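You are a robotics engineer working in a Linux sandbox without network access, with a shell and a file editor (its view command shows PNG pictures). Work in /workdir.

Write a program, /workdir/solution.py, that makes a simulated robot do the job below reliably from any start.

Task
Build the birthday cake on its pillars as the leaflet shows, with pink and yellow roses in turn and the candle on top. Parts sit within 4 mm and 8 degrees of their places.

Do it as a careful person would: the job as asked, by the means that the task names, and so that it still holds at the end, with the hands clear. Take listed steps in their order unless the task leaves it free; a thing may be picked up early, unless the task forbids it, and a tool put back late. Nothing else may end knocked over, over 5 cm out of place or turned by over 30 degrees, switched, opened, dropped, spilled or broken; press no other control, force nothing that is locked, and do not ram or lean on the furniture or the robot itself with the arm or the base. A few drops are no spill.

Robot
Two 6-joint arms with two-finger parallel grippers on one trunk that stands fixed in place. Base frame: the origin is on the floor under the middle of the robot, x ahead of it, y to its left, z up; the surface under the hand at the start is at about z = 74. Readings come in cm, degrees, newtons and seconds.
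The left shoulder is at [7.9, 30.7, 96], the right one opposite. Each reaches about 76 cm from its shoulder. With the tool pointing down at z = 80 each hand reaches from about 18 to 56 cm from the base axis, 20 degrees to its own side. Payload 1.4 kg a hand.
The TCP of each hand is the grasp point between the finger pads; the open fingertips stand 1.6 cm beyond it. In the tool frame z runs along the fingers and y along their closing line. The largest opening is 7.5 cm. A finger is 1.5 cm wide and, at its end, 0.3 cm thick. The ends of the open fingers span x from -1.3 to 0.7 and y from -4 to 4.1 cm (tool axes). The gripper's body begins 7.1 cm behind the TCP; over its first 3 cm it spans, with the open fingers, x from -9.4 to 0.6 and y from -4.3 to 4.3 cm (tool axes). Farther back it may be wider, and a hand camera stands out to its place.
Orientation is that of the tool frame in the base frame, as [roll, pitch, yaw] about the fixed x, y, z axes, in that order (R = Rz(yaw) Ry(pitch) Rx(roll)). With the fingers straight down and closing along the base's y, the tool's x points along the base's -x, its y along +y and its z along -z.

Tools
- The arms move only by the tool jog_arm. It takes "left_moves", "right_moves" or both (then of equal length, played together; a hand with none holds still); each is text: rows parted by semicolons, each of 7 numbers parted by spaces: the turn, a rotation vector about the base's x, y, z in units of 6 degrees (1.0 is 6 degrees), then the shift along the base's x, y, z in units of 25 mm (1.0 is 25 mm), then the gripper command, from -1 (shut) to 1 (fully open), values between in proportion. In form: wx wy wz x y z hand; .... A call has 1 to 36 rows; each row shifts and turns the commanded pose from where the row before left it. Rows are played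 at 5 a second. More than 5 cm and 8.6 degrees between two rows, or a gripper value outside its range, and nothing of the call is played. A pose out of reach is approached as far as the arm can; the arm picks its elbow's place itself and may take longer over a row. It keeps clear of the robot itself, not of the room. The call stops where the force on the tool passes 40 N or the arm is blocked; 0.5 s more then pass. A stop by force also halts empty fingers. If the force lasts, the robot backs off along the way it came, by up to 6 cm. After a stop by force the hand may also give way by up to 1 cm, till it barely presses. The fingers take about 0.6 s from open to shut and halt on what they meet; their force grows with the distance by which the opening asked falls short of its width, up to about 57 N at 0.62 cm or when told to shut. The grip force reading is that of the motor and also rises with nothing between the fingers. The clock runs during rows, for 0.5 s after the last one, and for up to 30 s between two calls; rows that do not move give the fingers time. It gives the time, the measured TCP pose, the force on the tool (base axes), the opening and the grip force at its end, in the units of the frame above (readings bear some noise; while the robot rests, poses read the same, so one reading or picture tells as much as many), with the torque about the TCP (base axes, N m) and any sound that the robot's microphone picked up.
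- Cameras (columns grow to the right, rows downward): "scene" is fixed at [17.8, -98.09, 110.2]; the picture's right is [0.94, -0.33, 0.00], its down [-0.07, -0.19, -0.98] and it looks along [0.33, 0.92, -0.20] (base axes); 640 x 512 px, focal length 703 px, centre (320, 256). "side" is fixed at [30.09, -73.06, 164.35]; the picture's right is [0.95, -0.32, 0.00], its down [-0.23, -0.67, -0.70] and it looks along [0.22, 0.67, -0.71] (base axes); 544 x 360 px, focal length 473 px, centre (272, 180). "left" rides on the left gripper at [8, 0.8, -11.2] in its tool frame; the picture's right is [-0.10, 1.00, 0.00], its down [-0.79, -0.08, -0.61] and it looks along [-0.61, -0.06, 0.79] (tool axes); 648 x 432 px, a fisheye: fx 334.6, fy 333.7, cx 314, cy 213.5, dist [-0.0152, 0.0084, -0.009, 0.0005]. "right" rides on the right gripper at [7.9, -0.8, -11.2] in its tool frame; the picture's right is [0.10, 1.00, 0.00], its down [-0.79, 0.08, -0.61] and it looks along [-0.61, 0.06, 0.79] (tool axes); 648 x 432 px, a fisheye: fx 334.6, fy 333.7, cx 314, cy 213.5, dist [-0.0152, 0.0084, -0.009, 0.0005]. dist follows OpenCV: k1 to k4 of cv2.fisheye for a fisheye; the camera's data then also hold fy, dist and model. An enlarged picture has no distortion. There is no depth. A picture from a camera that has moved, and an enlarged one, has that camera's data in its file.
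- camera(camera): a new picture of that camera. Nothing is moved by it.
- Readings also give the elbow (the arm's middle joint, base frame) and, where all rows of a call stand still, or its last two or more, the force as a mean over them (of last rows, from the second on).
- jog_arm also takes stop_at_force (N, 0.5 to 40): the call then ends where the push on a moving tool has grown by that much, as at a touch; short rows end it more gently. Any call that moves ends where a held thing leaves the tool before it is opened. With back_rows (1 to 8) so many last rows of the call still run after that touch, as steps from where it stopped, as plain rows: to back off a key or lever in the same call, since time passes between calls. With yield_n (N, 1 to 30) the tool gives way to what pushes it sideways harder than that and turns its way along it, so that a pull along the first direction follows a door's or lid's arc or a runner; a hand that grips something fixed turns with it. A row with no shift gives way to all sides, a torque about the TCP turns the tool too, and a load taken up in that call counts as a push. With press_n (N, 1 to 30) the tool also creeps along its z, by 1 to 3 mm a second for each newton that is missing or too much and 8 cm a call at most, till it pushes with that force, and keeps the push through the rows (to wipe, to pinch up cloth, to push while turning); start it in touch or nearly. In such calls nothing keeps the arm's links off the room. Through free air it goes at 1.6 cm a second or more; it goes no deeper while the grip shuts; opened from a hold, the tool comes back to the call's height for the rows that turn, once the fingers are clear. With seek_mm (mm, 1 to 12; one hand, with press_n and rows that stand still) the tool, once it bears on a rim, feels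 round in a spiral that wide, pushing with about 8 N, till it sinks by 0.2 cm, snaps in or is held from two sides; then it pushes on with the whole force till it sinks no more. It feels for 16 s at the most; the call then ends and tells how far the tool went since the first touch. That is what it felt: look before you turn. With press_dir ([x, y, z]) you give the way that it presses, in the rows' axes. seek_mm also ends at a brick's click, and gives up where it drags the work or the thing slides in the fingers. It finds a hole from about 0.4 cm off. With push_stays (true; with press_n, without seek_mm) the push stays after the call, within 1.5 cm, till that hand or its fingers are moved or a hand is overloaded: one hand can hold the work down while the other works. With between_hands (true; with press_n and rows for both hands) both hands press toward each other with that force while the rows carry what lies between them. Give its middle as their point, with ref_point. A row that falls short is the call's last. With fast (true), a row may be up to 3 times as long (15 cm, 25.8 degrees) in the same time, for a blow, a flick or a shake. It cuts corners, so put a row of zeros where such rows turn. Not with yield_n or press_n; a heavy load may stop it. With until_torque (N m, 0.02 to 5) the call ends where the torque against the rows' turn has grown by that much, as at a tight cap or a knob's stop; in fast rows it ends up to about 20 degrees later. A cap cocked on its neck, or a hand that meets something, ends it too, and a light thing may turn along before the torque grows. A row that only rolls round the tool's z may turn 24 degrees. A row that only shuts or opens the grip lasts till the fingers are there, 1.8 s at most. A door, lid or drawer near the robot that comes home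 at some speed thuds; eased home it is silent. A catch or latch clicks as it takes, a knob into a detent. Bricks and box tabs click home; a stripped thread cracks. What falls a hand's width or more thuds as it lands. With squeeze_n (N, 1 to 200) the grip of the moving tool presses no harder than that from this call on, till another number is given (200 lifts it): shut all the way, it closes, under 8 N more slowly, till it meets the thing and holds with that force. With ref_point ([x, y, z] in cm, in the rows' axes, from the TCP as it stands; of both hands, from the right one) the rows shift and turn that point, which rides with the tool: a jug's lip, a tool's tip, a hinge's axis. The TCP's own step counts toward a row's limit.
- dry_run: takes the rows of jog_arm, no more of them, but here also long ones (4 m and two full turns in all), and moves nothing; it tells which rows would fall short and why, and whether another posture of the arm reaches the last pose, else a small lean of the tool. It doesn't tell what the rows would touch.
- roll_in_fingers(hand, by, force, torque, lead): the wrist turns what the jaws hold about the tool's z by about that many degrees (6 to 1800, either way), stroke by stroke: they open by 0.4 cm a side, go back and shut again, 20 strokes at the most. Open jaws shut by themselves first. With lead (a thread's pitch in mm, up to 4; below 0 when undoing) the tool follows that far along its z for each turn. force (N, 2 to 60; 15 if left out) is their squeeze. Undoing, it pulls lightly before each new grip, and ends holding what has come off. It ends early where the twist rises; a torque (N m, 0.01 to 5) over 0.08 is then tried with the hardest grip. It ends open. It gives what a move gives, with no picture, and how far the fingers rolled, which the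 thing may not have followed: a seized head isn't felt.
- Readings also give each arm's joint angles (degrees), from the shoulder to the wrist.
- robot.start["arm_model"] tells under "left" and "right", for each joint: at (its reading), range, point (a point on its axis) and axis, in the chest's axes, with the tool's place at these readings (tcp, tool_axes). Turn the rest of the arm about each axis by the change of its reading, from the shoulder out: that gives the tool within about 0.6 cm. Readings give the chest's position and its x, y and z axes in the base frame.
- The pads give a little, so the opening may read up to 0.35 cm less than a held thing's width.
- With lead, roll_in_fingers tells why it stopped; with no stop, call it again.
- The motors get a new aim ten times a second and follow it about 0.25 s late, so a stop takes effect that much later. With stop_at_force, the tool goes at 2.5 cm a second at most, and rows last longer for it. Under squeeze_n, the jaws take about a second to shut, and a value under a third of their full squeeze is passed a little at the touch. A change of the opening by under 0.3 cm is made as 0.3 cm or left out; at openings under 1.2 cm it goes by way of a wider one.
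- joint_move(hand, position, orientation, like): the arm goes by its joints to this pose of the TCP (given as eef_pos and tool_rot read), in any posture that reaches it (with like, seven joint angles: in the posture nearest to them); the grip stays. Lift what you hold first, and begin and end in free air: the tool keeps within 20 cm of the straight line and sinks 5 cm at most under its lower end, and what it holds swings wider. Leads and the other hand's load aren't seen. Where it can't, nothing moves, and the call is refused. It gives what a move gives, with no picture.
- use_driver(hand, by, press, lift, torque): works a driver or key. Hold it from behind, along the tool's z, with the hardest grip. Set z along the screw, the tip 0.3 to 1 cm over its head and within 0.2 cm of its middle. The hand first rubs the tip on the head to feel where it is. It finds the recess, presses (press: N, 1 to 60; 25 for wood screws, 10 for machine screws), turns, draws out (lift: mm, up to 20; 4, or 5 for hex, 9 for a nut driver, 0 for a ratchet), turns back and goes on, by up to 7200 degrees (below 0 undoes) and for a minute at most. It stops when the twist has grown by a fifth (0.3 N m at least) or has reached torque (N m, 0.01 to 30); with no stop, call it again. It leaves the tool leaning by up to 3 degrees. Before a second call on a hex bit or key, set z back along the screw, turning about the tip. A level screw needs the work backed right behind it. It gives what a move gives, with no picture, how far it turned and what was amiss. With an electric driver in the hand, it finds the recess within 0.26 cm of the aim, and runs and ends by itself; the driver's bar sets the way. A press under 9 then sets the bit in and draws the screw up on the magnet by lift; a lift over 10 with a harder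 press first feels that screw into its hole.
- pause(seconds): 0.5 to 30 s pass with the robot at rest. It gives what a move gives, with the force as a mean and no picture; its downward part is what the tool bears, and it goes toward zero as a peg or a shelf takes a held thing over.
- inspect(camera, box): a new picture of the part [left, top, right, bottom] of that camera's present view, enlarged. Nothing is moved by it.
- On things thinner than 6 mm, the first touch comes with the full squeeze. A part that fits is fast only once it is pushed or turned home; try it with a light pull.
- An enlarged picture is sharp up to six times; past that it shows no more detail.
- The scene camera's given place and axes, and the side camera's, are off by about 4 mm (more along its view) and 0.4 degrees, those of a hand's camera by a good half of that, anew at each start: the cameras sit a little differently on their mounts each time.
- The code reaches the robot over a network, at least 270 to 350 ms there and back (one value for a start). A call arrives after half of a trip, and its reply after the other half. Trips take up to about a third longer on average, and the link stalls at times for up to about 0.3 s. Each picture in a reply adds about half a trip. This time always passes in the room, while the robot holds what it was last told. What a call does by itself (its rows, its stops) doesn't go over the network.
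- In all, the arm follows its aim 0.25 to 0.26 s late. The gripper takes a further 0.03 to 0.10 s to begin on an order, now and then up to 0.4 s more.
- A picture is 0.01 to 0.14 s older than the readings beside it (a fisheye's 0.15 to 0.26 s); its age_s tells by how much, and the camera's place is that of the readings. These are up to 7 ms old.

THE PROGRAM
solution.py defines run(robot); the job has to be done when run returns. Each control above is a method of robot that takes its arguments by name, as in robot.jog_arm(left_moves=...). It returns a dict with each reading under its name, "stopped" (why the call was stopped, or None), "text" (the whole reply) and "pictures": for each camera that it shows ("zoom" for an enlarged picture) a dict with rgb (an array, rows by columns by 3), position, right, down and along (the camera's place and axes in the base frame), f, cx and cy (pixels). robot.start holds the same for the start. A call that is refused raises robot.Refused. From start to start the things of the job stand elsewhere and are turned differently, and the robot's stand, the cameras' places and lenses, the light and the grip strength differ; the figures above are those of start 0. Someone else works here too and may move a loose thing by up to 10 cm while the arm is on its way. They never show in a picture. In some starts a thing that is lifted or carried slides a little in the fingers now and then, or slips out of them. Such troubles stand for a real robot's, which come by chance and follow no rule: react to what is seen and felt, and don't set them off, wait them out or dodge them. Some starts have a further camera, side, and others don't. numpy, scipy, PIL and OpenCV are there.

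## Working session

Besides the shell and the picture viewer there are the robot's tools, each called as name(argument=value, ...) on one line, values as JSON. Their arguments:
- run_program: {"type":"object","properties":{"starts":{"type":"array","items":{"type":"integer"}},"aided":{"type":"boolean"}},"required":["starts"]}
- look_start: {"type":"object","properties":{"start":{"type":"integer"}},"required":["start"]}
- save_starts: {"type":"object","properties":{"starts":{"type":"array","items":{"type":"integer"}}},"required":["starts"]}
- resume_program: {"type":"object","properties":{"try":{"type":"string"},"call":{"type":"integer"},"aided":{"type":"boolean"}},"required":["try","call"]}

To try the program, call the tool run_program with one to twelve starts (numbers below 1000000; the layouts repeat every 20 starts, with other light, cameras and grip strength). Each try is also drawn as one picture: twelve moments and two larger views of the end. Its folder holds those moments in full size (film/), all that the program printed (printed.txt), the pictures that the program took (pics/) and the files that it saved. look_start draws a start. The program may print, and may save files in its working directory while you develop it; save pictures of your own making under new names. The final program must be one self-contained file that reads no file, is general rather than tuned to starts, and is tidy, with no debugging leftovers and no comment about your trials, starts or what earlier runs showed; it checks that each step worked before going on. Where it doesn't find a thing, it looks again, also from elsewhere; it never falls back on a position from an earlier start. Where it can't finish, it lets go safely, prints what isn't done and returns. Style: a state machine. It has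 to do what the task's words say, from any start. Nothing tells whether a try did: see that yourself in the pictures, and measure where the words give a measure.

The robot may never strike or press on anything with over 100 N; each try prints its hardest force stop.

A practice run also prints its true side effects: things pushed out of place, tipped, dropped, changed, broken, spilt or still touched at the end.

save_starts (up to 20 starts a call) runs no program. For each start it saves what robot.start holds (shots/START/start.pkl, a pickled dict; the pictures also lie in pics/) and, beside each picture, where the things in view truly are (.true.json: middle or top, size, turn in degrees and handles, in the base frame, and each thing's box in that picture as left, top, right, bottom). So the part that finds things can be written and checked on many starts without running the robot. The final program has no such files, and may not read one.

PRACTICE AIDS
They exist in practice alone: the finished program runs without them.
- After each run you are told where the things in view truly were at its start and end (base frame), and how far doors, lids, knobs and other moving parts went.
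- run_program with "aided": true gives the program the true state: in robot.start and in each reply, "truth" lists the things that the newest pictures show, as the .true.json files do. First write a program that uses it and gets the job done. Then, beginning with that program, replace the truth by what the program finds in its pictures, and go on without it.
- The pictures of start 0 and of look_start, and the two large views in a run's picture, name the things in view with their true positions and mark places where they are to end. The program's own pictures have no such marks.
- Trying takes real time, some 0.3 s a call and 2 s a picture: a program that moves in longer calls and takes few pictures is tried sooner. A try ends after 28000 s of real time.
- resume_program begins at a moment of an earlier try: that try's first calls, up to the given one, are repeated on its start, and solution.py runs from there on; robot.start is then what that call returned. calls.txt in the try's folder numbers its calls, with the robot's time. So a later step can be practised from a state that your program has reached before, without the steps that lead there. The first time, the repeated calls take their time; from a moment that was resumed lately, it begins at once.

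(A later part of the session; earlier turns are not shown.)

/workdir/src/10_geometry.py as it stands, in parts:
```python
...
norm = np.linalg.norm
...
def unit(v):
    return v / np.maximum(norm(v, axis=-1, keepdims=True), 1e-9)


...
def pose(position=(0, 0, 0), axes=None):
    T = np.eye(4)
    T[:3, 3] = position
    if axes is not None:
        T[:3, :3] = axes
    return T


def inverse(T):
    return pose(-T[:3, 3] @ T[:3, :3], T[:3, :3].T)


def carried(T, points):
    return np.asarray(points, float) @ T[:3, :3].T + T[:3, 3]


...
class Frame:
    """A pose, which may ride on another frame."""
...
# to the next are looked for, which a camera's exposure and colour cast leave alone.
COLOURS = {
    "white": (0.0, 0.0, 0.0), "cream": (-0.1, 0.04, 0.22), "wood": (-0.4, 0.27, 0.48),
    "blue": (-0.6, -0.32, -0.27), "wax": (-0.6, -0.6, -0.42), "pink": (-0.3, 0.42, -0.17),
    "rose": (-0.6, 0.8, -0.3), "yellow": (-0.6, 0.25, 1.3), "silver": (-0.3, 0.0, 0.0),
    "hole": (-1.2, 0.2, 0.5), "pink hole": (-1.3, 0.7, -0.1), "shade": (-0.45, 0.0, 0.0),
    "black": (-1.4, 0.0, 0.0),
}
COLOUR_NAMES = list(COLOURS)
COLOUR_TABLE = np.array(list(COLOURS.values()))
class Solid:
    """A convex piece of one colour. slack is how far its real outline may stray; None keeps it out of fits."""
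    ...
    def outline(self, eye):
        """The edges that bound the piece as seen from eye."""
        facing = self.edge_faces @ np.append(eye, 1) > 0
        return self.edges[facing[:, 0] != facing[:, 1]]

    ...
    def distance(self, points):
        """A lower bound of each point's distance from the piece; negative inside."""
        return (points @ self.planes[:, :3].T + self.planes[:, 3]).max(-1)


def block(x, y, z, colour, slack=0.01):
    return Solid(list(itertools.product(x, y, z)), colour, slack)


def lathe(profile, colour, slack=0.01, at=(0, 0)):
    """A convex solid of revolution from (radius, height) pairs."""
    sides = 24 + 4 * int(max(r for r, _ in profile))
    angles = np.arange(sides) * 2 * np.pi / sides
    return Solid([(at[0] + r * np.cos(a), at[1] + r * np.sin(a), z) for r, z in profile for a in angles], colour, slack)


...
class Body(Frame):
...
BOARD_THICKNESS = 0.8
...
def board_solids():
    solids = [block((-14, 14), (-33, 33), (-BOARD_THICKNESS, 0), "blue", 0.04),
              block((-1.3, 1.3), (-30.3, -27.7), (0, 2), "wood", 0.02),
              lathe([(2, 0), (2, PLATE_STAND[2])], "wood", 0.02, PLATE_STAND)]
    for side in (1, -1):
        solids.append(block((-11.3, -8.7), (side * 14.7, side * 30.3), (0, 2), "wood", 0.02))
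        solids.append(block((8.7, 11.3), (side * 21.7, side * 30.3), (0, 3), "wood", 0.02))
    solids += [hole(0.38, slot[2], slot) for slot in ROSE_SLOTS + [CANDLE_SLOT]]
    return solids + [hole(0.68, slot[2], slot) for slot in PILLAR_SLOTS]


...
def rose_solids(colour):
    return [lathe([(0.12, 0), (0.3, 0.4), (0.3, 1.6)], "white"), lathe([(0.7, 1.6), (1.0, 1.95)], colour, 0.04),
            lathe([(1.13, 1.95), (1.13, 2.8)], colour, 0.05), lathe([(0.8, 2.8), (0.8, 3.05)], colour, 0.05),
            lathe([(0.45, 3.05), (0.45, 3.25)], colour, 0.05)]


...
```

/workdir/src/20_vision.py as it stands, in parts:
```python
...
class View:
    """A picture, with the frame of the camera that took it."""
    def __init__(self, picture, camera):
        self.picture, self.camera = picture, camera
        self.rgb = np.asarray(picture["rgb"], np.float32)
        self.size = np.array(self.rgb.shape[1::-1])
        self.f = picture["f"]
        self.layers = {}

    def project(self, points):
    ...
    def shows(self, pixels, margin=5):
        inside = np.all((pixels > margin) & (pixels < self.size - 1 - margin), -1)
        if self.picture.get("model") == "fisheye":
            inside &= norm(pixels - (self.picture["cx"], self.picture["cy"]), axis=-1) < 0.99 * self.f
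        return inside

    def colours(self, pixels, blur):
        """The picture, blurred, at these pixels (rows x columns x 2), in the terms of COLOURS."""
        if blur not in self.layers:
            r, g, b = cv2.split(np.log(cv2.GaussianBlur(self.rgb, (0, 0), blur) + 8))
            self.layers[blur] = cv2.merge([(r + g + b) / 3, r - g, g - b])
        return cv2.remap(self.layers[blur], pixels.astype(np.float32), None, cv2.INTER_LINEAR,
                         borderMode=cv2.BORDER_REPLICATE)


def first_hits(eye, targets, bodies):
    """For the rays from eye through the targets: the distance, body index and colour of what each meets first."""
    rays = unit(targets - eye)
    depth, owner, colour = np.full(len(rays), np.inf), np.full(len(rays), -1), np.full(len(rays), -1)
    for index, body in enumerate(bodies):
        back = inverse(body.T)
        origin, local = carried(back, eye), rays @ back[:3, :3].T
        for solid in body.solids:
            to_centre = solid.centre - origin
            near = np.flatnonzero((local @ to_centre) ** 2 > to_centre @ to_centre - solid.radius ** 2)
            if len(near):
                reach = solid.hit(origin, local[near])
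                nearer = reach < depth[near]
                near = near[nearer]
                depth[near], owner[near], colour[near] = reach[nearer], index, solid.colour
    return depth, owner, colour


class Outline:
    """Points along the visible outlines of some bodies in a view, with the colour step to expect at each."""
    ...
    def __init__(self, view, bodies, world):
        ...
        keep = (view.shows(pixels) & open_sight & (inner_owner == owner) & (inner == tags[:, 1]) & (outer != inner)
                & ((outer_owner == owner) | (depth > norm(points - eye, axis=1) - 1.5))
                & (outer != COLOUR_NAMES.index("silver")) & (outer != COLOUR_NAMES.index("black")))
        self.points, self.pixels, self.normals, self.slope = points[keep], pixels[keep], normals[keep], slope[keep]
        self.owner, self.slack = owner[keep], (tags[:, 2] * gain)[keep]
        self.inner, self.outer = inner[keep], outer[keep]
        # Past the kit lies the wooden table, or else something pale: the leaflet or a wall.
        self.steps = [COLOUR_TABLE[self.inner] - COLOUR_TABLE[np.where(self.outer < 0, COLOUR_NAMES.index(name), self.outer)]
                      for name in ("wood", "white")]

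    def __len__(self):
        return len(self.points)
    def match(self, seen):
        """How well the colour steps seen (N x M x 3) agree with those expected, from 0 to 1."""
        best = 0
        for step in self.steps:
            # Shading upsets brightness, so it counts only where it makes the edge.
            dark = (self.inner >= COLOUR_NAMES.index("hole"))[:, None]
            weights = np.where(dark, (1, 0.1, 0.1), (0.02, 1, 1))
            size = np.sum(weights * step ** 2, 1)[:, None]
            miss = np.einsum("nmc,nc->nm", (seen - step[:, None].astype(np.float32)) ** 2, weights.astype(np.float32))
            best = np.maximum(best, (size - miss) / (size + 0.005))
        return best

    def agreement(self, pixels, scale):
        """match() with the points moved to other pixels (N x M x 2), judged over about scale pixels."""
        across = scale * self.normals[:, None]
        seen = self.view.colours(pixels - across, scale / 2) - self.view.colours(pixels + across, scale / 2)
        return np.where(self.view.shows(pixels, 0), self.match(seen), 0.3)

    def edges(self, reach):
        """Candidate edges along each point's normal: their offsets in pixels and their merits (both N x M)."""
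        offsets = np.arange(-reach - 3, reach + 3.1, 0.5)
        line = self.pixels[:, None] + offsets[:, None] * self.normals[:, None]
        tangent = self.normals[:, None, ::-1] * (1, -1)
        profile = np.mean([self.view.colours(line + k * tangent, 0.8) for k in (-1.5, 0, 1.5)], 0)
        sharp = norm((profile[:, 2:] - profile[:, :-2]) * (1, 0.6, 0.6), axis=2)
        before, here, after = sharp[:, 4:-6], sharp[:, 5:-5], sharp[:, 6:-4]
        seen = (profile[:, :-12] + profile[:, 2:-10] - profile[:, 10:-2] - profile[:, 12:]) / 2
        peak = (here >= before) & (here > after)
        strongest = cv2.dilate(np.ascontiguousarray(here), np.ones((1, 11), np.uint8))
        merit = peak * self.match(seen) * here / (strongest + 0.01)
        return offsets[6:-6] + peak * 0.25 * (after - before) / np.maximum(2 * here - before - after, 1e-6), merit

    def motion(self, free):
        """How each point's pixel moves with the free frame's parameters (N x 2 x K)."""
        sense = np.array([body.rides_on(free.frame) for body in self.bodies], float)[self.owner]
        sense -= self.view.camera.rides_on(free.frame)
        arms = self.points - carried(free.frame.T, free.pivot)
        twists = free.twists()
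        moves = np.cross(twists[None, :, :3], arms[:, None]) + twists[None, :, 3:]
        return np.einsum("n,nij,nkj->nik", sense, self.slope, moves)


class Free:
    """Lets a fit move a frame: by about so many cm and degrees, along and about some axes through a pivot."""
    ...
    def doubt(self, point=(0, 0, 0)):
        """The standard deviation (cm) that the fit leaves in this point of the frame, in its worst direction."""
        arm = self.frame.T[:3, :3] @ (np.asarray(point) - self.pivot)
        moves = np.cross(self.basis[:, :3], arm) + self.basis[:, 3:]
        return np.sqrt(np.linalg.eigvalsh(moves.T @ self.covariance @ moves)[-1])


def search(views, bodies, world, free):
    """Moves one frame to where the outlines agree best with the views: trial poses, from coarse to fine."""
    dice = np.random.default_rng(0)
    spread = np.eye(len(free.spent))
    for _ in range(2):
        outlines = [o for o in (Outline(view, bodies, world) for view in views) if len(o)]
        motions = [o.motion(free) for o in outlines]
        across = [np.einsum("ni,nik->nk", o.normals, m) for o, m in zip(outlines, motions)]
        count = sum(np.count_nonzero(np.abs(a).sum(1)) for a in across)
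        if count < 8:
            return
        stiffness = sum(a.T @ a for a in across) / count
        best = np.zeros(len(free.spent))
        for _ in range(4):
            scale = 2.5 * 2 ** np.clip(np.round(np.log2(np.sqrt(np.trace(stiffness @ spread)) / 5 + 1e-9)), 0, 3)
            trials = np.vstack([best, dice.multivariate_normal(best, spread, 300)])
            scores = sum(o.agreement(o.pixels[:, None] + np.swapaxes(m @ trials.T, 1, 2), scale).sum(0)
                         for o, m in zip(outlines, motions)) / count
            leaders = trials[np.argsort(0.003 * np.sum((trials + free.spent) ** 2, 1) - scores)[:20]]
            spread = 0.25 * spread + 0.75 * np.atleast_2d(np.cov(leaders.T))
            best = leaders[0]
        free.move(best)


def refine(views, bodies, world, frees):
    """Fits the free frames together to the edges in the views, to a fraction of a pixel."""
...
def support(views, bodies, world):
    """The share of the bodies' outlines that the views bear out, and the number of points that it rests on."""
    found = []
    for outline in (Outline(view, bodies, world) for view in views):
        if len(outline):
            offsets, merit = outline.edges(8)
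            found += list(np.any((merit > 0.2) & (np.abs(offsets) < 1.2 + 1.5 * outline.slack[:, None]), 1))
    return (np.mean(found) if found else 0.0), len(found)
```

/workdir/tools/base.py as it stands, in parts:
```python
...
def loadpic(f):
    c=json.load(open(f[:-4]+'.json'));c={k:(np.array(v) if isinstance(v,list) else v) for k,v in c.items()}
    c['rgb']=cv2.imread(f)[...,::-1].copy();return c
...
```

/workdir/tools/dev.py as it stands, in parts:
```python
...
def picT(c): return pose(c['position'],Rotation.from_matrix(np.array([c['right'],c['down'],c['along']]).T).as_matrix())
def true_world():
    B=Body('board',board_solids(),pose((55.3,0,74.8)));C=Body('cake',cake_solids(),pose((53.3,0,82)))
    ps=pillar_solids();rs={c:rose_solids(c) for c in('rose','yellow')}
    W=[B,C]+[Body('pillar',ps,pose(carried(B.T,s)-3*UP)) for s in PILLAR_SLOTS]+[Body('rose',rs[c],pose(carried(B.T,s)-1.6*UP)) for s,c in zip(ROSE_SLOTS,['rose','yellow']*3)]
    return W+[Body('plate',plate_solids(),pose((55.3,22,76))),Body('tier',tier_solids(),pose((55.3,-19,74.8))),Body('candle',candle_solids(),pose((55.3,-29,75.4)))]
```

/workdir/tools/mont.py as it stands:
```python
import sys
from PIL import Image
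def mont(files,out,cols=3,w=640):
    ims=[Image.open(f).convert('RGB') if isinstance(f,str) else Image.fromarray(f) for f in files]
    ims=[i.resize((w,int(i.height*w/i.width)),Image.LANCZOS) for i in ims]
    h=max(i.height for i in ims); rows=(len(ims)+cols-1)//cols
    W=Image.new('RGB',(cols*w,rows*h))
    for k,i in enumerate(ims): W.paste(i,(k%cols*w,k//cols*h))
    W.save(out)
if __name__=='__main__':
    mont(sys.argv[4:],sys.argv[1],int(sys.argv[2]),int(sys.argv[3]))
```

View /tmp/m.png

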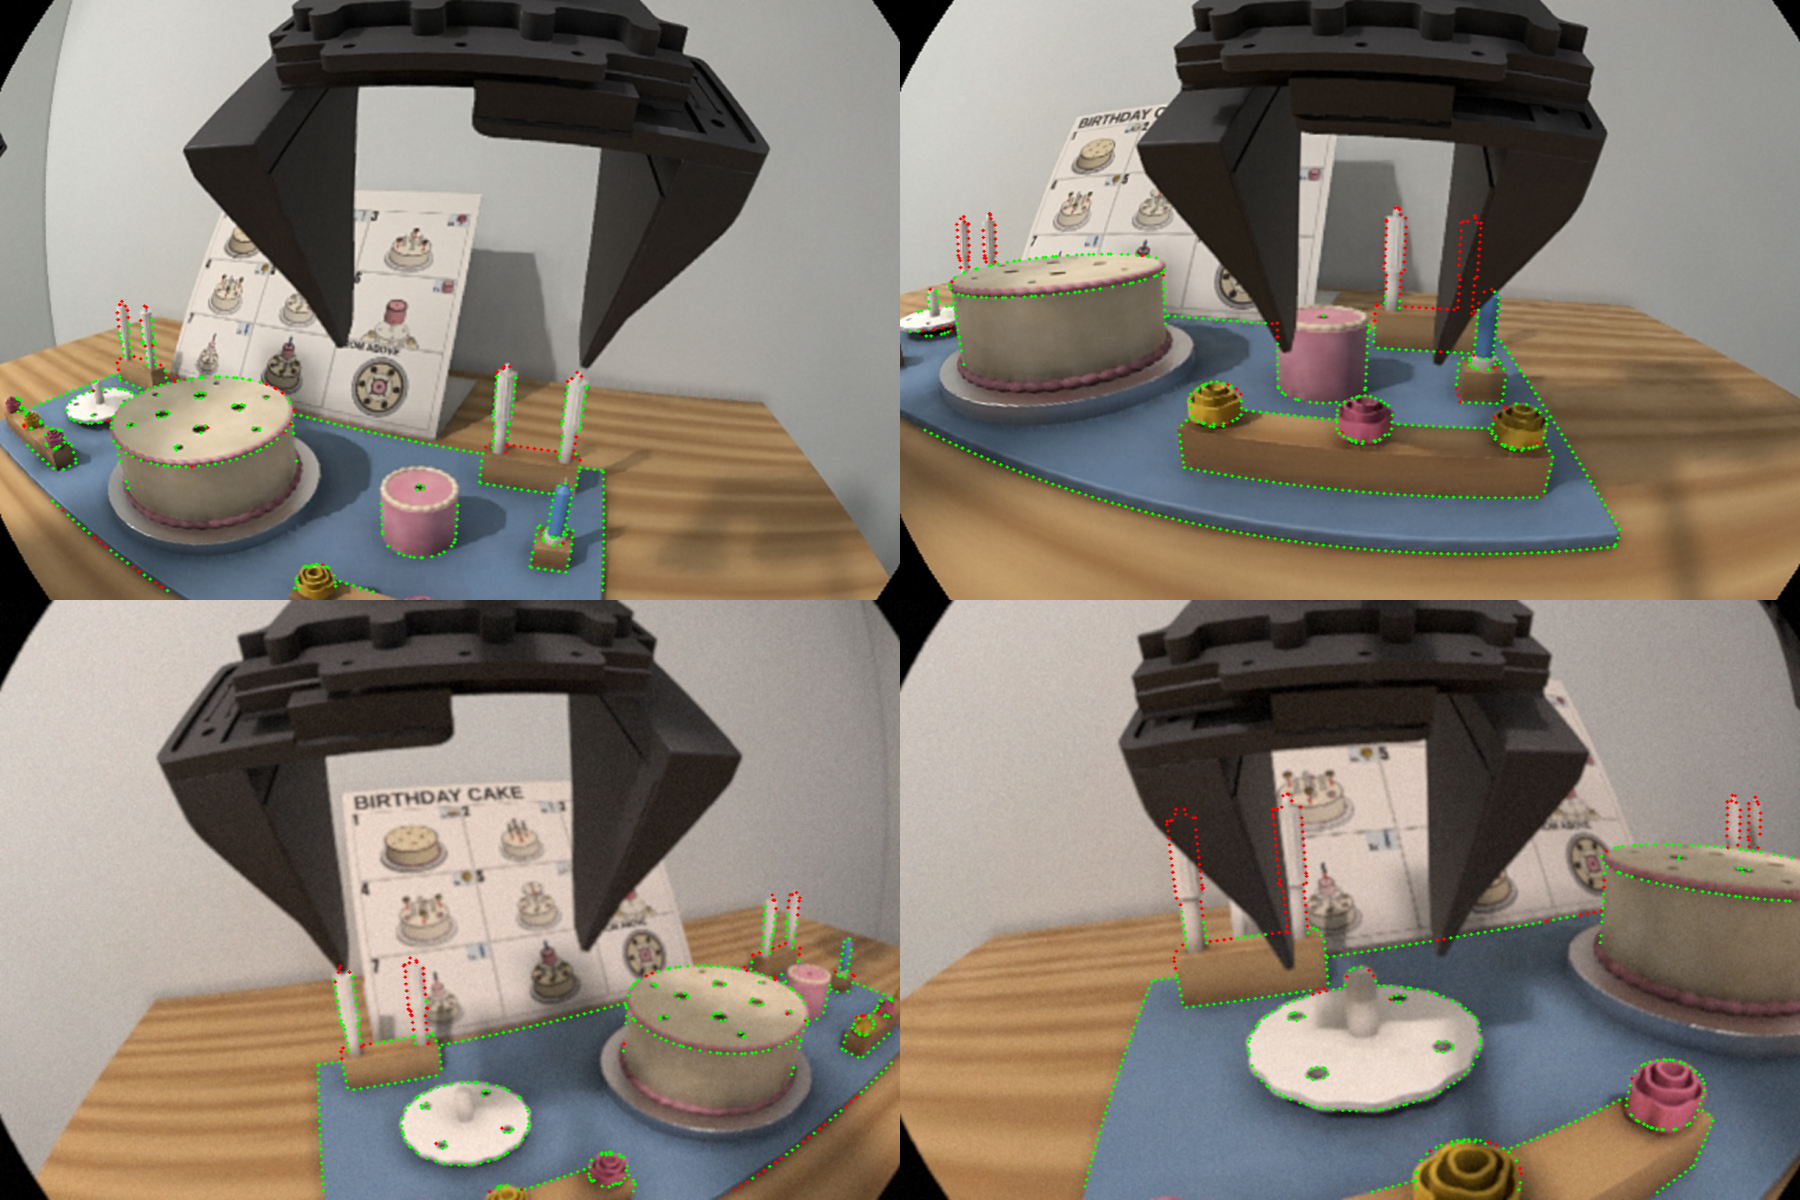

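```bash
cd /workdir; cat > tools/dims.py <<'E'
def dimstats(items,minn=40):
    import collections
    acc=collections.defaultdict(list);col=collections.defaultdict(list)
    for v,bodies,W in items:
        o=Outline(v,bodies,W)
        if not len(o): continue
        off,m=o.edges(8);lk=m*np.exp(-.5*off**2/16);ch=lk.argmax(1);r=np.arange(len(o));g3=np.einsum('ni,nij->nj',o.normals,o.slope);gain=norm(g3,axis=1)
        px=o.pixels+off[r,ch][:,None]*o.normals
        seen=(v.colours((px-3*o.normals)[:,None],1.25)-v.colours((px+3*o.normals)[:,None],1.25))[:,0]
        for i in r[(lk[r,ch]>.2)&(gain>12)]:
            b=bodies[o.owner[i]];p=carried(inverse(b.T),o.points[i]);d=g3[i]/gain[i]@b.T[:3,:3]
            k=int(np.argmin([abs(s.distance(p))+9*(s.colour!=o.inner[i]) for s in b.solids]));s=b.solids[k];q=p-s.centre
            if len(s.points)==8: A=[d[0]*np.sign(q[0]),d[1]*np.sign(q[1])]
            else: A=[d[:2]@unit(q[:2]),0]
            acc[b.name,k].append(A+[d[2]*(q[2]>0),d[2]*(q[2]<=0),off[i,ch[i]]/gain[i],gain[i]])
            if o.outer[i]>=0: col[COLOUR_NAMES[o.inner[i]],COLOUR_NAMES[o.outer[i]]].append(seen[i])
    for k,a in sorted(acc.items()):
        a=np.array(a)
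        if len(a)<minn: continue
        w=a[:,5]/20;A=a[:,:4]*w[:,None];x=np.linalg.solve(A.T@A+.5*np.eye(4),A.T@(a[:,4]*w));print(k,len(a),'r/x,y,top,bottom mm',x*10,'sd %.2f'%(10*np.std(a[:,4]-a[:,:4]@x)))
    for k,a in sorted(col.items()):
        if len(a)>100: print(k,len(a),np.median(a,0),np.array(COLOURS[k[0]])-COLOURS[k[1]],np.std(a,0))
E
cat > /tmp/a.py <<'E'
exec(open('/workdir/tools/dev.py').read());exec(open('/workdir/tools/dims.py').read())
from base import loadpic
W=true_world();items=[(View(p,Frame(T)),W,W) for p,T in pickle.load(open('/tmp/loc.pkl','rb'))[::2]]
for s in (1,19):
  fs=sorted(glob.glob(f'runs/002_start{s}/pics/*zoom.png'))
  for name,ff in (('scene',fs[:8]),('side',fs[8:])):
    c=loadpic(f'runs/002_start{s}/pics/000_{name}.png');cam=Frame(picT(c));v=View(c,cam);fr=Free(cam,.6,.5);search([v],W,W,fr);refine([v],W,W,[fr])
    vs=[View(loadpic(f),cam) for f in ff];refine(vs+[v],W,W,[fr]);print(s,name,fr.spent,[round(float(support([x],W,W)[0]),2) for x in [v]+vs])
    items+=[(x,W,W) for x in vs]
dimstats(items)
ims=[]
for h in ('left','right'):
    acc=[]
    for f in glob.glob('shots/*/start.pkl'):
        d=pickle.load(open(f,'rb'));T=pose(d[h+'_eef_pos'],Rotation.from_euler('xyz',d[h+'_tool_rot'],degrees=True).as_matrix())
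        v=View(d['pictures'][h],Frame(inverse(T)@picT(d['pictures'][h])))
        Y,Z=np.meshgrid(np.arange(-8,8,.02),np.arange(2.5,-9,-.02));uv=v.project(np.stack([0*Y+.65,Y,Z],-1)).astype(np.float32)
        acc.append(cv2.remap(v.rgb,uv,None,cv2.INTER_CUBIC))
    im=np.median(acc,0);g=im.max(2);m=g<75
    for z in (1.65,1.55,1.45,1.3,1,0,-.5,-1,-2,-3,-4,-5,-6,-6.5):
        row=m[int((2.5-z)/.02)];e=np.flatnonzero(row[1:]!=row[:-1])*.02-8+.01;print(h,z,e[:8],end=' | ')
    im=(255*(np.clip(im,0,255)/255)**.6).astype(np.uint8);im[25::50,::5]=(255,0,0);im[::5,::50]=(255,0,0);ims.append(im)
L=pickle.load(open('runs/005_start1/log.pkl','rb'))
mont(ims,'/tmp/m.png',2,800)
E
python3 /tmp/a.py
```

```text
1 scene [-0.36  0.32  0.21  0.5  -0.4  -0.2 ] [0.84, 0.67, 0.87, 0.85, 0.67, 0.67, 0.87, 0.94, 0.9]
1 side [ 0.06  0.12 -0.11 -0.07 -0.96  0.69] [0.78, 0.71, 0.42, 0.84, 0.93, 0.97, 0.95, 0.77, 0.91]
19 scene [-0.21 -0.2   0.32  0.1  -0.2  -1.09] [0.86, 0.73, 0.94, 0.97, 0.52, 0.82, 0.9, 0.94, 0.98]
19 side [ 0.2   0.53  0.34  0.53 -0.58 -0.3 ] [0.9, 0.88, 0.85, 0.85, 0.91, 0.96, 0.98, 0.99, 0.93]
('board', 0) 2853 r/x,y,top,bottom mm [-0.23 -0.1  -0.39  0.84] sd 0.24
('board', 1) 480 r/x,y,top,bottom mm [-0.22 -0.13 -0.21  0.16] sd 0.24
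('board', 3) 840 r/x,y,top,bottom mm [-0.01 -0.08 -0.06  0.05] sd 0.18
('board', 4) 482 r/x,y,top,bottom mm [-0.07 -0.3   0.25  0.41] sd 0.25
('board', 5) 1221 r/x,y,top,bottom mm [ 0.01  0.05 -0.05 -0.02] sd 0.21
('board', 6) 824 r/x,y,top,bottom mm [-0.1  -0.22  0.27  0.27] sd 0.45
('cake', 1) 1447 r/x,y,top,bottom mm [-0.04  0.   -0.37 -0.  ] sd 0.63
('cake', 3) 924 r/x,y,top,bottom mm [ 0.01  0.   -0.07 -0.03] sd 0.39
('cake', 4) 191 r/x,y,top,bottom mm [-0.69  0.    0.16  0.15] sd 0.34
('cake', 5) 233 r/x,y,top,bottom mm [-0.39  0.    0.1   0.04] sd 0.33
('cake', 6) 158 r/x,y,top,bottom mm [-0.59  0.    0.11  0.1 ] sd 0.28
('cake', 7) 164 r/x,y,top,bottom mm [-0.72  0.    0.21  0.07] sd 0.33
('cake', 8) 93 r/x,y,top,bottom mm [-0.72  0.    0.28  0.14] sd 0.35
('cake', 9) 110 r/x,y,top,bottom mm [-0.62  0.    0.17 -0.01] sd 0.34
('cake', 10) 94 r/x,y,top,bottom mm [-0.49  0.    0.11 -0.04] sd 0.35
('cake', 11) 86 r/x,y,top,bottom mm [-0.5   0.    0.1   0.01] sd 0.31
('cake', 12) 91 r/x,y,top,bottom mm [-0.42  0.    0.07  0.12] sd 0.35
('cake', 13) 85 r/x,y,top,bottom mm [-0.63  0.    0.24  0.11] sd 0.36
('candle', 1) 222 r/x,y,top,bottom mm [ 0.05  0.   -0.44  0.04] sd 0.36
('candle', 2) 600 r/x,y,top,bottom mm [-0.13  0.    0.21  0.18] sd 0.29
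('pillar', 0) 800 r/x,y,top,bottom mm [ 0.03  0.   -0.   -0.  ] sd 0.35
('pillar', 1) 279 r/x,y,top,bottom mm [ 0.19  0.   -0.02  0.07] sd 0.34
('pillar', 2) 538 r/x,y,top,bottom mm [ 0.05  0.   -0.    0.  ] sd 0.23
('pillar', 3) 199 r/x,y,top,bottom mm [ 0.17  0.    0.33 -0.36] sd 0.21
('plate', 0) 1317 r/x,y,top,bottom mm [ 0.25  0.   -0.13 -0.06] sd 0.48
('plate', 1) 115 r/x,y,top,bottom mm [0.32 0.   0.45 0.  ] sd 0.21
('plate', 2) 60 r/x,y,top,bottom mm [-0.87  0.    0.32 -0.5 ] sd 0.65
('plate', 3) 77 r/x,y,top,bottom mm [-0.18  0.    0.06  0.15] sd 0.30
('plate', 4) 70 r/x,y,top,bottom mm [-0.11  0.    0.05  0.11] sd 0.12
('rose', 1) 274 r/x,y,top,bottom mm [ 0.58  0.   -0.95 -0.19] sd 0.45
('rose', 2) 1627 r/x,y,top,bottom mm [ 0.01  0.   -0.44 -0.74] sd 0.57
('rose', 3) 296 r/x,y,top,bottom mm [ 0.71  0.   -0.68  0.  ] sd 0.52
('rose', 4) 158 r/x,y,top,bottom mm [ 0.77  0.   -0.81  0.  ] sd 0.45
('tier', 0) 811 r/x,y,top,bottom mm [ 0.11  0.   -0.   -0.01] sd 0.22
('tier', 1) 103 r/x,y,top,bottom mm [-0.33  0.    0.05  0.04] sd 0.13
('cream', 'blue') 641 [0.39 0.23 0.25] [0.5  0.36 0.49] [0.26 0.07 0.05]
('cream', 'pink') 299 [ 0.19 -0.24  0.2 ] [ 0.2  -0.38  0.39] [0.16 0.06 0.04]
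('cream', 'wood') 182 [ 0.82 -0.13 -0.17] [ 0.3  -0.23 -0.26] [0.18 0.03 0.04]
('hole', 'cream') 1305 [-1.03  0.14  0.28] [-1.1   0.16  0.28] [0.42 0.07 0.14]
('pink', 'blue') 929 [0.14 0.42 0.07] [0.3  0.74 0.1 ] [0.29 0.05 0.04]
('pink', 'cream') 677 [-0.08  0.26 -0.2 ] [-0.2   0.38 -0.39] [0.11 0.03 0.03]
('pink hole', 'pink') 103 [-0.82  0.1  -0.02] [-1.    0.28  0.07] [0.45 0.08 0.02]
('rose', 'blue') 546 [ 0.03  0.67 -0.01] [ 0.    1.12 -0.03] [0.33 0.09 0.04]
('rose', 'wood') 619 [ 0.18  0.31 -0.39] [-0.2   0.53 -0.78] [0.35 0.08 0.1 ]
('shade', 'white') 221 [-0.56  0.01  0.  ] [-0.45  0.    0.  ] [0.14 0.04 0.04]
('wax', 'blue') 199 [-0.02 -0.15 -0.1 ] [ 0.   -0.28 -0.15] [0.27 0.05 0.04]
('wax', 'white') 130 [-0.59 -0.32 -0.29] [-0.6  -0.6  -0.42] [0.24 0.06 0.05]
('white', 'blue') 1526 [0.63 0.17 0.17] [0.6  0.32 0.27] [0.39 0.03 0.04]
('white', 'wood') 635 [ 0.34 -0.14 -0.24] [ 0.4  -0.27 -0.48] [0.33 0.04 0.05]
('wood', 'blue') 3778 [-0.06  0.34  0.42] [0.2  0.59 0.75] [0.33 0.05 0.07]
('yellow', 'blue') 440 [0.03 0.32 0.92] [0.   0.57 1.57] [0.37 0.05 0.13]
('yellow', 'wood') 622 [ 0.11 -0.    0.48] [-0.2  -0.02  0.82] [0.39 0.06 0.14]
left 1.65 [] | left 1.55 [] | left 1.45 [] | left 1.3 [] | left 1 [-3.95 -3.47  3.75  4.05] | left 0 [-4.15 -3.13  3.53  4.23] | left -0.5 [-4.21 -3.01  3.43  4.31] | left -1 [-4.33 -2.89  3.37  4.41] | left -2 [-4.65 -2.69  3.23  4.73] | left -3 [-5.05 -2.47  3.11  5.17] | left -4 [-5.59 -2.31  2.99  5.55] | left -5 [-5.93 -1.35  2.89  4.69  4.73  5.09  5.13  5.29] | left -6 [-5.97 -1.93  2.77  4.67  4.77  4.79  4.97  4.99] | left -6.5 [-3.87 -1.87  0.47  5.85] | right 1.65 [] | right 1.55 [] | right 1.45 [] | right 1.3 [3.91 3.95] | right 1 [-4.15 -3.75  3.55  4.03] | right 0 [-4.31 -3.47  3.19  4.21] | right -0.5 [-4.39 -3.41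  3.07  4.33] | right -1 [-4.49 -3.33  2.97  4.45] | right -2 [-4.83 -3.17  2.73  4.77] | right -3 [-5.25 -3.07  2.55  5.15] | right -4 [-5.67 -2.97  2.29  5.59] | right -5 [-6.03 -2.85  2.17  6.11] | right -6 [-6.13 -2.73  2.07  6.23] | right -6.5 [-6.11 -0.65 -0.63 -0.57  1.97  5.69] | 
```

View /tmp/m.png

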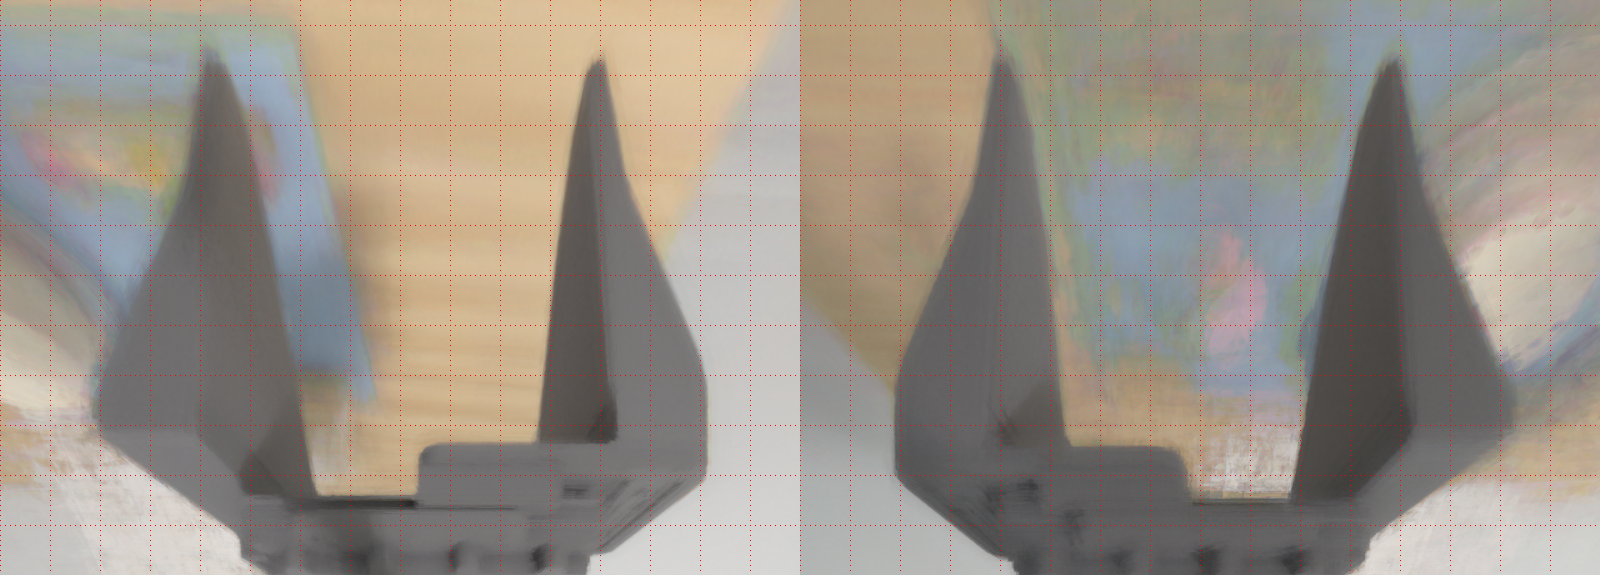

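```bash
cd /workdir; cat > /tmp/b.py <<'E'
exec(open('/workdir/tools/dev.py').read())
W=true_world()
import collections
loc=pickle.load(open('/tmp/loc.pkl','rb'))
for i in (0,11,17,22,28,39,45,50):
    p,T=loc[i];v=View(p,Frame(T));rng=np.random.default_rng(0)
    P=carried(T,np.c_[rng.uniform(-1.3,1.3,60000),rng.uniform(-.9,.1,60000),np.ones(60000)]);uv=v.project(P);k=v.shows(uv);P=P[k];uv=uv[k]
    d,o,c=first_hits(T[:3,3],P,W);rgb=v.rgb[uv[:,1].round().astype(int),uv[:,0].round().astype(int)];F=np.concatenate([v.colours(u[:,None],1.25)[:,0] for u in np.array_split(uv,4)])
    print(i,' '.join('%s %s %s'%(n,np.median(rgb[c==COLOUR_NAMES.index(n)],0).astype(int),np.median(F[c==COLOUR_NAMES.index(n)],0)[1:]) for n in('white','cream','blue','wood')))
E
python3 /tmp/b.py
```

```text
0 white [194 185 175] [0.04 0.05] cream [163 150 127] [0.09 0.16] blue [ 92 110 130] [-0.17 -0.15] wood [123  98  69] [0.21 0.32]
11 white [214 206 196] [0.03 0.05] cream [166 155 130] [0.07 0.17] blue [ 83  99 116] [-0.16 -0.15] wood [79 64 48] [0.19 0.26]
17 white [222 203 190] [0.08 0.06] cream [154 134 111] [0.13 0.17] blue [ 94 108 125] [-0.13 -0.14] wood [128  96  70] [0.26 0.33]
22 white [164 150 141] [0.09 0.07] cream [153 136 112] [0.11 0.18] blue [102 116 136] [-0.13 -0.15] wood [113  84  60] [0.28 0.34]
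28 white [187 176 167] [0.06 0.05] cream [154 140 118] [0.1  0.16] blue [ 98 115 136] [-0.15 -0.15] wood [127  98  69] [0.24 0.33]
39 white [194 184 176] [0.05 0.05] cream [157 143 120] [0.08 0.17] blue [ 85  99 115] [-0.15 -0.14] wood [99 82 61] [0.21 0.27]
45 white [238 223 211] [0.05 0.05] cream [167 152 126] [0.1  0.17] blue [106 124 145] [-0.15 -0.15] wood [147 113  82] [0.24 0.33]
50 white [197 182 170] [0.07 0.06] cream [179 163 135] [0.09 0.18] blue [127 148 172] [-0.15 -0.14] wood [128  98  71] [0.25 0.33]
```

```bash
cd /workdir; python3 - <<'E'
import re
s=open('src/10_geometry.py').read()
a=s.index('COLOURS = {');b=s.index('COLOUR_NAMES =')
s=s[:a]+'''COLOURS = {
    "white": (0.0, 0.0, 0.0), "cream": (-0.1, 0.035, 0.1), "wood": (-0.5, 0.15, 0.25),
    "blue": (-0.5, -0.18, -0.17), "wax": (-0.55, -0.34, -0.29), "pink": (-0.3, 0.26, -0.1),
    "rose": (-0.45, 0.48, -0.17), "yellow": (-0.45, 0.14, 0.75), "silver": (-0.3, 0.0, 0.0),
    "hole": (-1.15, 0.18, 0.38), "pink hole": (-1.15, 0.36, -0.12), "shade": (-0.55, 0.0, 0.0),
    "black": (-1.3, 0.0, 0.0),
}
'''+s[b:]
s=s.replace('block((-14, 14), (-33, 33), (-BOARD_THICKNESS, 0), "blue", 0.04)','block((-14, 14), (-33, 33), (-BOARD_THICKNESS - 0.05, -0.03), "blue", 0.04)')
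s=s.replace('''lathe([(0.7, 1.6), (1.0, 1.95)], colour, 0.04),
            lathe([(1.13, 1.95), (1.13, 2.8)], colour, 0.05), lathe([(0.8, 2.8), (0.8, 3.05)], colour, 0.05),
            lathe([(0.45, 3.05), (0.45, 3.25)], colour, 0.05)]''','''lathe([(0.74, 1.6), (1.05, 2.0)], colour, 0.04),
            lathe([(1.13, 2.0), (1.13, 2.77)], colour, 0.05), lathe([(0.84, 2.77), (0.84, 3.0)], colour, 0.05),
            lathe([(0.5, 3.0), (0.5, 3.2)], colour, 0.05)]''').replace('0.83,','0.84,')
s+='''

# A finger in the tool frame, from its tip back: z, least x, inner y and outer y (both from the pad).
FINGER = [(1.5, -0.8, 0.0, 0.24), (-1.0, -2.7, 0.05, 0.75), (-5.0, -6.2, 0.3, 2.35), (-6.1, -9.4, 0.4, 2.35)]
FINGER_BACK = 0.65
FINGERTIP = np.array([0.6, 0.0, 1.5])
FULL_OPENING = 7.5


def gripper_blocks(opening):
    """The fingers, the gripper's body, the wrist and the camera on its stalk, each by its 2 x 2 x 2 corners."""
    blocks = [[[[(x, side * (opening / 2 + y), z) for y in (inner, outer)] for x in (front, FINGER_BACK)]
               for z, front, inner, outer in pair] for side in (1, -1) for pair in zip(FINGER, FINGER[1:])]
    half = max(4.3, opening / 2 + 2.35)
    for spans in (((-9.4, 0.6), (-half, half), (-6.3, -7.1)), ((-9.4, 0.6), (-4.3, 4.3), (-7.1, -10.1)),
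                  ((-8, -1), (-3.5, 3.5), (-10.1, -22)), ((-1, 10.5), (-2.2, 2.2), (-11.3, -13.5))):
        blocks.append(list(itertools.product(*spans)))
    return [np.reshape(corners, (2, 2, 2, 3)) for corners in blocks]


def gripper_solids(opening):
    return [Solid(corners.reshape(8, 3), "black", None) for corners in gripper_blocks(opening)]


def gripper_points(opening):
    """Points all over the gripper's surface, closest together on the fingers."""
    points = []
    for corners in gripper_blocks(opening):
        spacing = 0.45 if corners[..., 2].max() > -2 else 1.2
        shares = [np.linspace(0, 1, int(norm(np.diff(corners, axis=k), axis=-1).max() / spacing) + 2) for k in range(3)]
        grid = np.einsum("ia,jb,kc,abcd->ijkd", *(np.c_[1 - s, s] for s in shares), corners)
        skin = np.ones(grid.shape[:3], bool)
        skin[1:-1, 1:-1, 1:-1] = False
        points.append(grid[skin])
    return np.vstack(points)


def finger_face_solids(opening):
    """The fingers' narrow sides, which face the hand's camera."""
    return [Solid([(x, side * (opening / 2 + y), z) for z, _, inner, outer in pair for y in (inner, outer)
                   for x in (FINGER_BACK - 0.01, FINGER_BACK)], "black")
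            for side in (1, -1) for pair in zip(FINGER, FINGER[1:])]
'''
open('src/10_geometry.py','w').write(s)
s=open('src/20_vision.py').read()
a=s.index('    def colours(self');b=s.index('def first_hits')
s=s[:a]+'''    def colours(self, pixels, blur):
        """The picture, blurred, at these pixels (N x M x 2), in the terms of COLOURS."""
        if blur not in self.layers:
            r, g, b = cv2.split(np.log(cv2.GaussianBlur(self.rgb, (0, 0), blur) + 8))
            self.layers[blur] = cv2.merge([(r + g + b) / 3, r - g, g - b])
        return sampled(self.layers[blur], pixels)


def sampled(image, pixels):
    return cv2.remap(image, pixels.astype(np.float32), None, cv2.INTER_LINEAR, borderMode=cv2.BORDER_REPLICATE)


'''+s[b:]
s=s.replace('''        self.layers = {}
''','''        self.smooth = cv2.GaussianBlur(self.rgb, (0, 0), 0.8)
        self.layers = {}
''')
a=s.index('        offsets = np.arange(-reach - 3');b=s.index('    def motion')
s=s[:a]+'''        offsets = np.arange(-reach - 1, reach + 1.1, 0.5)
        line = self.pixels[:, None] + offsets[:, None] * self.normals[:, None]
        tangent = self.normals[:, None, ::-1] * (1, -1)
        profile = np.mean([sampled(self.view.smooth, line + k * tangent) for k in (-1.5, 0, 1.5)], 0)
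        change = profile[:, 2:] - profile[:, :-2]
        sharp = norm(change - 0.5 * change.mean(2, keepdims=True), axis=2)
        before, here, after = sharp[:, :-2], np.ascontiguousarray(sharp[:, 1:-1]), sharp[:, 2:]
        peak = (here >= before) & (here > after)
        fitting = self.agreement(line[:, 2:-2], 3.0)
        # White before something pale has no colour step, but a clear edge there still tells a little.
        fitting = np.maximum(fitting, 0.15 * (self.inner == COLOUR_NAMES.index("white"))[:, None] * (here > 2.5))
        merit = peak * fitting * here / (cv2.dilate(here, np.ones((1, 11), np.uint8)) + 0.7)
        return offsets[2:-2] + peak * 0.25 * (after - before) / np.maximum(2 * here - before - after, 1e-6), merit

'''+s[b:]
s=s.replace('(size + 0.005)','(size + 0.002)').replace('(0.02, 1, 1)','(0.01, 1, 1)').replace('self.match(seen), 0.3)','self.match(seen), 0.15)').replace('scale = 2.5 * 2 **','scale = 3.0 * 2 **')
s=s.replace('''            found += list(np.any((merit > 0.2) & (np.abs(offsets) < 1.2 + 1.5 * outline.slack[:, None]), 1))''','''            near = np.abs(offsets) < 1.2 + 1.5 * outline.slack[:, None]
            found += list(np.any((merit > 0.2) & near, 1)[outline.telling])''')
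s=s.replace('''                      for name in ("wood", "white")]
''','''                      for name in ("wood", "white")]
        self.telling = np.all([step.any(1) for step in self.steps], 0)
''')
open('src/20_vision.py','w').write(s)
E
cat > /tmp/a.py <<'E'
exec(open('/workdir/tools/dev.py').read());exec(open('/workdir/tools/dims.py').read())
W=true_world();items=[]
for p,T in pickle.load(open('/tmp/loc.pkl','rb'))[::2]:
    v=View(p,Frame(T));refine([v],W,W,[Free(v.camera,.3,1)]);items.append((v,W,W))
dimstats(items,100)
ims=[]
for h in ('left','right'):
    acc=[]
    for f in sorted(glob.glob('shots/*/start.pkl')):
        d=pickle.load(open(f,'rb'));T=pose(d[h+'_eef_pos'],Rotation.from_euler('xyz',d[h+'_tool_rot'],degrees=True).as_matrix())
        M=inverse(T)@picT(d['pictures'][h]);v=View(d['pictures'][h],Frame(M));F=[Body('f',finger_face_solids(7.5))]
        fr=Free(v.camera,.25,.25);search([v],F,F,fr);refine([v],F,F,[fr])
        acc.append([*(carried(v.camera.T@inverse(M),FINGERTIP)-FINGERTIP),*np.degrees(fr.spent@fr.basis)[:3],*support([v],F,F),fr.doubt(carried(inverse(M),FINGERTIP))])
    acc=np.array(acc);print(h,acc.mean(0),acc.std(0),acc.min(0),acc.max(0),sep='\n')
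for s in (1,19):
  for l in pickle.load(open(f'runs/005_start{s}/log.pkl','rb')):
    h=l['cam']
    if l['tag'] in('home','park','pillar_hover','plate_hover','tier_hover'):
        T=pose(l['read'][h+'_eef_pos'],Rotation.from_euler('xyz',l['read'][h+'_tool_rot'],degrees=True).as_matrix());M=inverse(T)@picT(l['pic']);v=View(l['pic'],Frame(M));F=[Body('f',finger_face_solids(l['read'][h+'_gripper_width']))]
        fr=Free(v.camera,.25,.25);search([v],F,F,fr);refine([v],F,F,[fr]);print(s,h,l['tag'],carried(v.camera.T@inverse(M),FINGERTIP)-FINGERTIP)
E
python3 /tmp/a.py | grep -v "^('[a-z ]*', '"
```

```text
('board', 0) 586 r/x,y,top,bottom mm [-0.14 -0.35 -0.15  0.71] sd 0.25
('board', 1) 180 r/x,y,top,bottom mm [-0.25 -0.09 -0.2   0.14] sd 0.22
('board', 5) 402 r/x,y,top,bottom mm [ 0.15  0.81 -0.18 -0.21] sd 0.23
('board', 6) 214 r/x,y,top,bottom mm [-0.14 -0.24  1.6   0.16] sd 0.71
('cake', 1) 630 r/x,y,top,bottom mm [ 0.03  0.   -0.07  0.  ] sd 0.59
('cake', 3) 427 r/x,y,top,bottom mm [ 0.09  0.    0.07 -0.12] sd 0.29
('cake', 4) 111 r/x,y,top,bottom mm [-0.38  0.    0.09  0.13] sd 0.20
('candle', 2) 193 r/x,y,top,bottom mm [-0.09  0.    0.12  0.13] sd 0.35
('pillar', 0) 149 r/x,y,top,bottom mm [0.04 0.   0.   0.  ] sd 0.64
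('plate', 0) 152 r/x,y,top,bottom mm [ 0.15  0.   -0.17 -0.14] sd 0.44
('rose', 2) 402 r/x,y,top,bottom mm [ 0.04  0.   -0.13 -1.05] sd 0.51
('rose', 3) 144 r/x,y,top,bottom mm [ 1.01  0.   -0.67  0.  ] sd 0.44
('tier', 0) 283 r/x,y,top,bottom mm [ 0.07  0.   -0.    0.02] sd 0.38
left
[  0.06  -0.1   -0.02   0.02   0.05  -0.     0.54 156.79   0.03]
[0.22 0.08 0.22 0.08 0.07 0.11 0.04 3.96 0.  ]
[ -0.41  -0.26  -0.43  -0.16  -0.1   -0.36   0.48 149.     0.02]
[  0.53   0.05   0.42   0.15   0.22   0.15   0.65 167.     0.03]
right
[  0.03   0.05   0.09  -0.07  -0.02   0.05   0.53 156.82   0.03]
[0.16 0.12 0.24 0.07 0.1  0.07 0.03 3.74 0.  ]
[ -0.21  -0.14  -0.31  -0.23  -0.22  -0.08   0.49 149.     0.03]
[  0.38   0.29   0.56   0.1    0.15   0.19   0.62 164.     0.03]
1 left home [ 0.02 -0.07  0.11]
1 right home [0.02 0.02 0.46]
1 right pillar_hover [ 0.   -0.02  0.46]
1 right tier_hover [-0.01  0.01  0.47]
1 left plate_hover [ 0.09 -0.08  0.15]
1 left park [ 0.03 -0.05  0.11]
1 right park [0.02 0.02 0.44]
19 left home [-0.07 -0.21  0.2 ]
19 right home [ 0.13  0.31 -0.02]
19 right pillar_hover [ 0.11  0.38 -0.01]
19 right tier_hover [ 0.13  0.31 -0.02]
19 left plate_hover [-0.11 -0.24  0.22]
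19 left park [-0.08 -0.22  0.14]
19 right park [ 0.15  0.31 -0.05]
```

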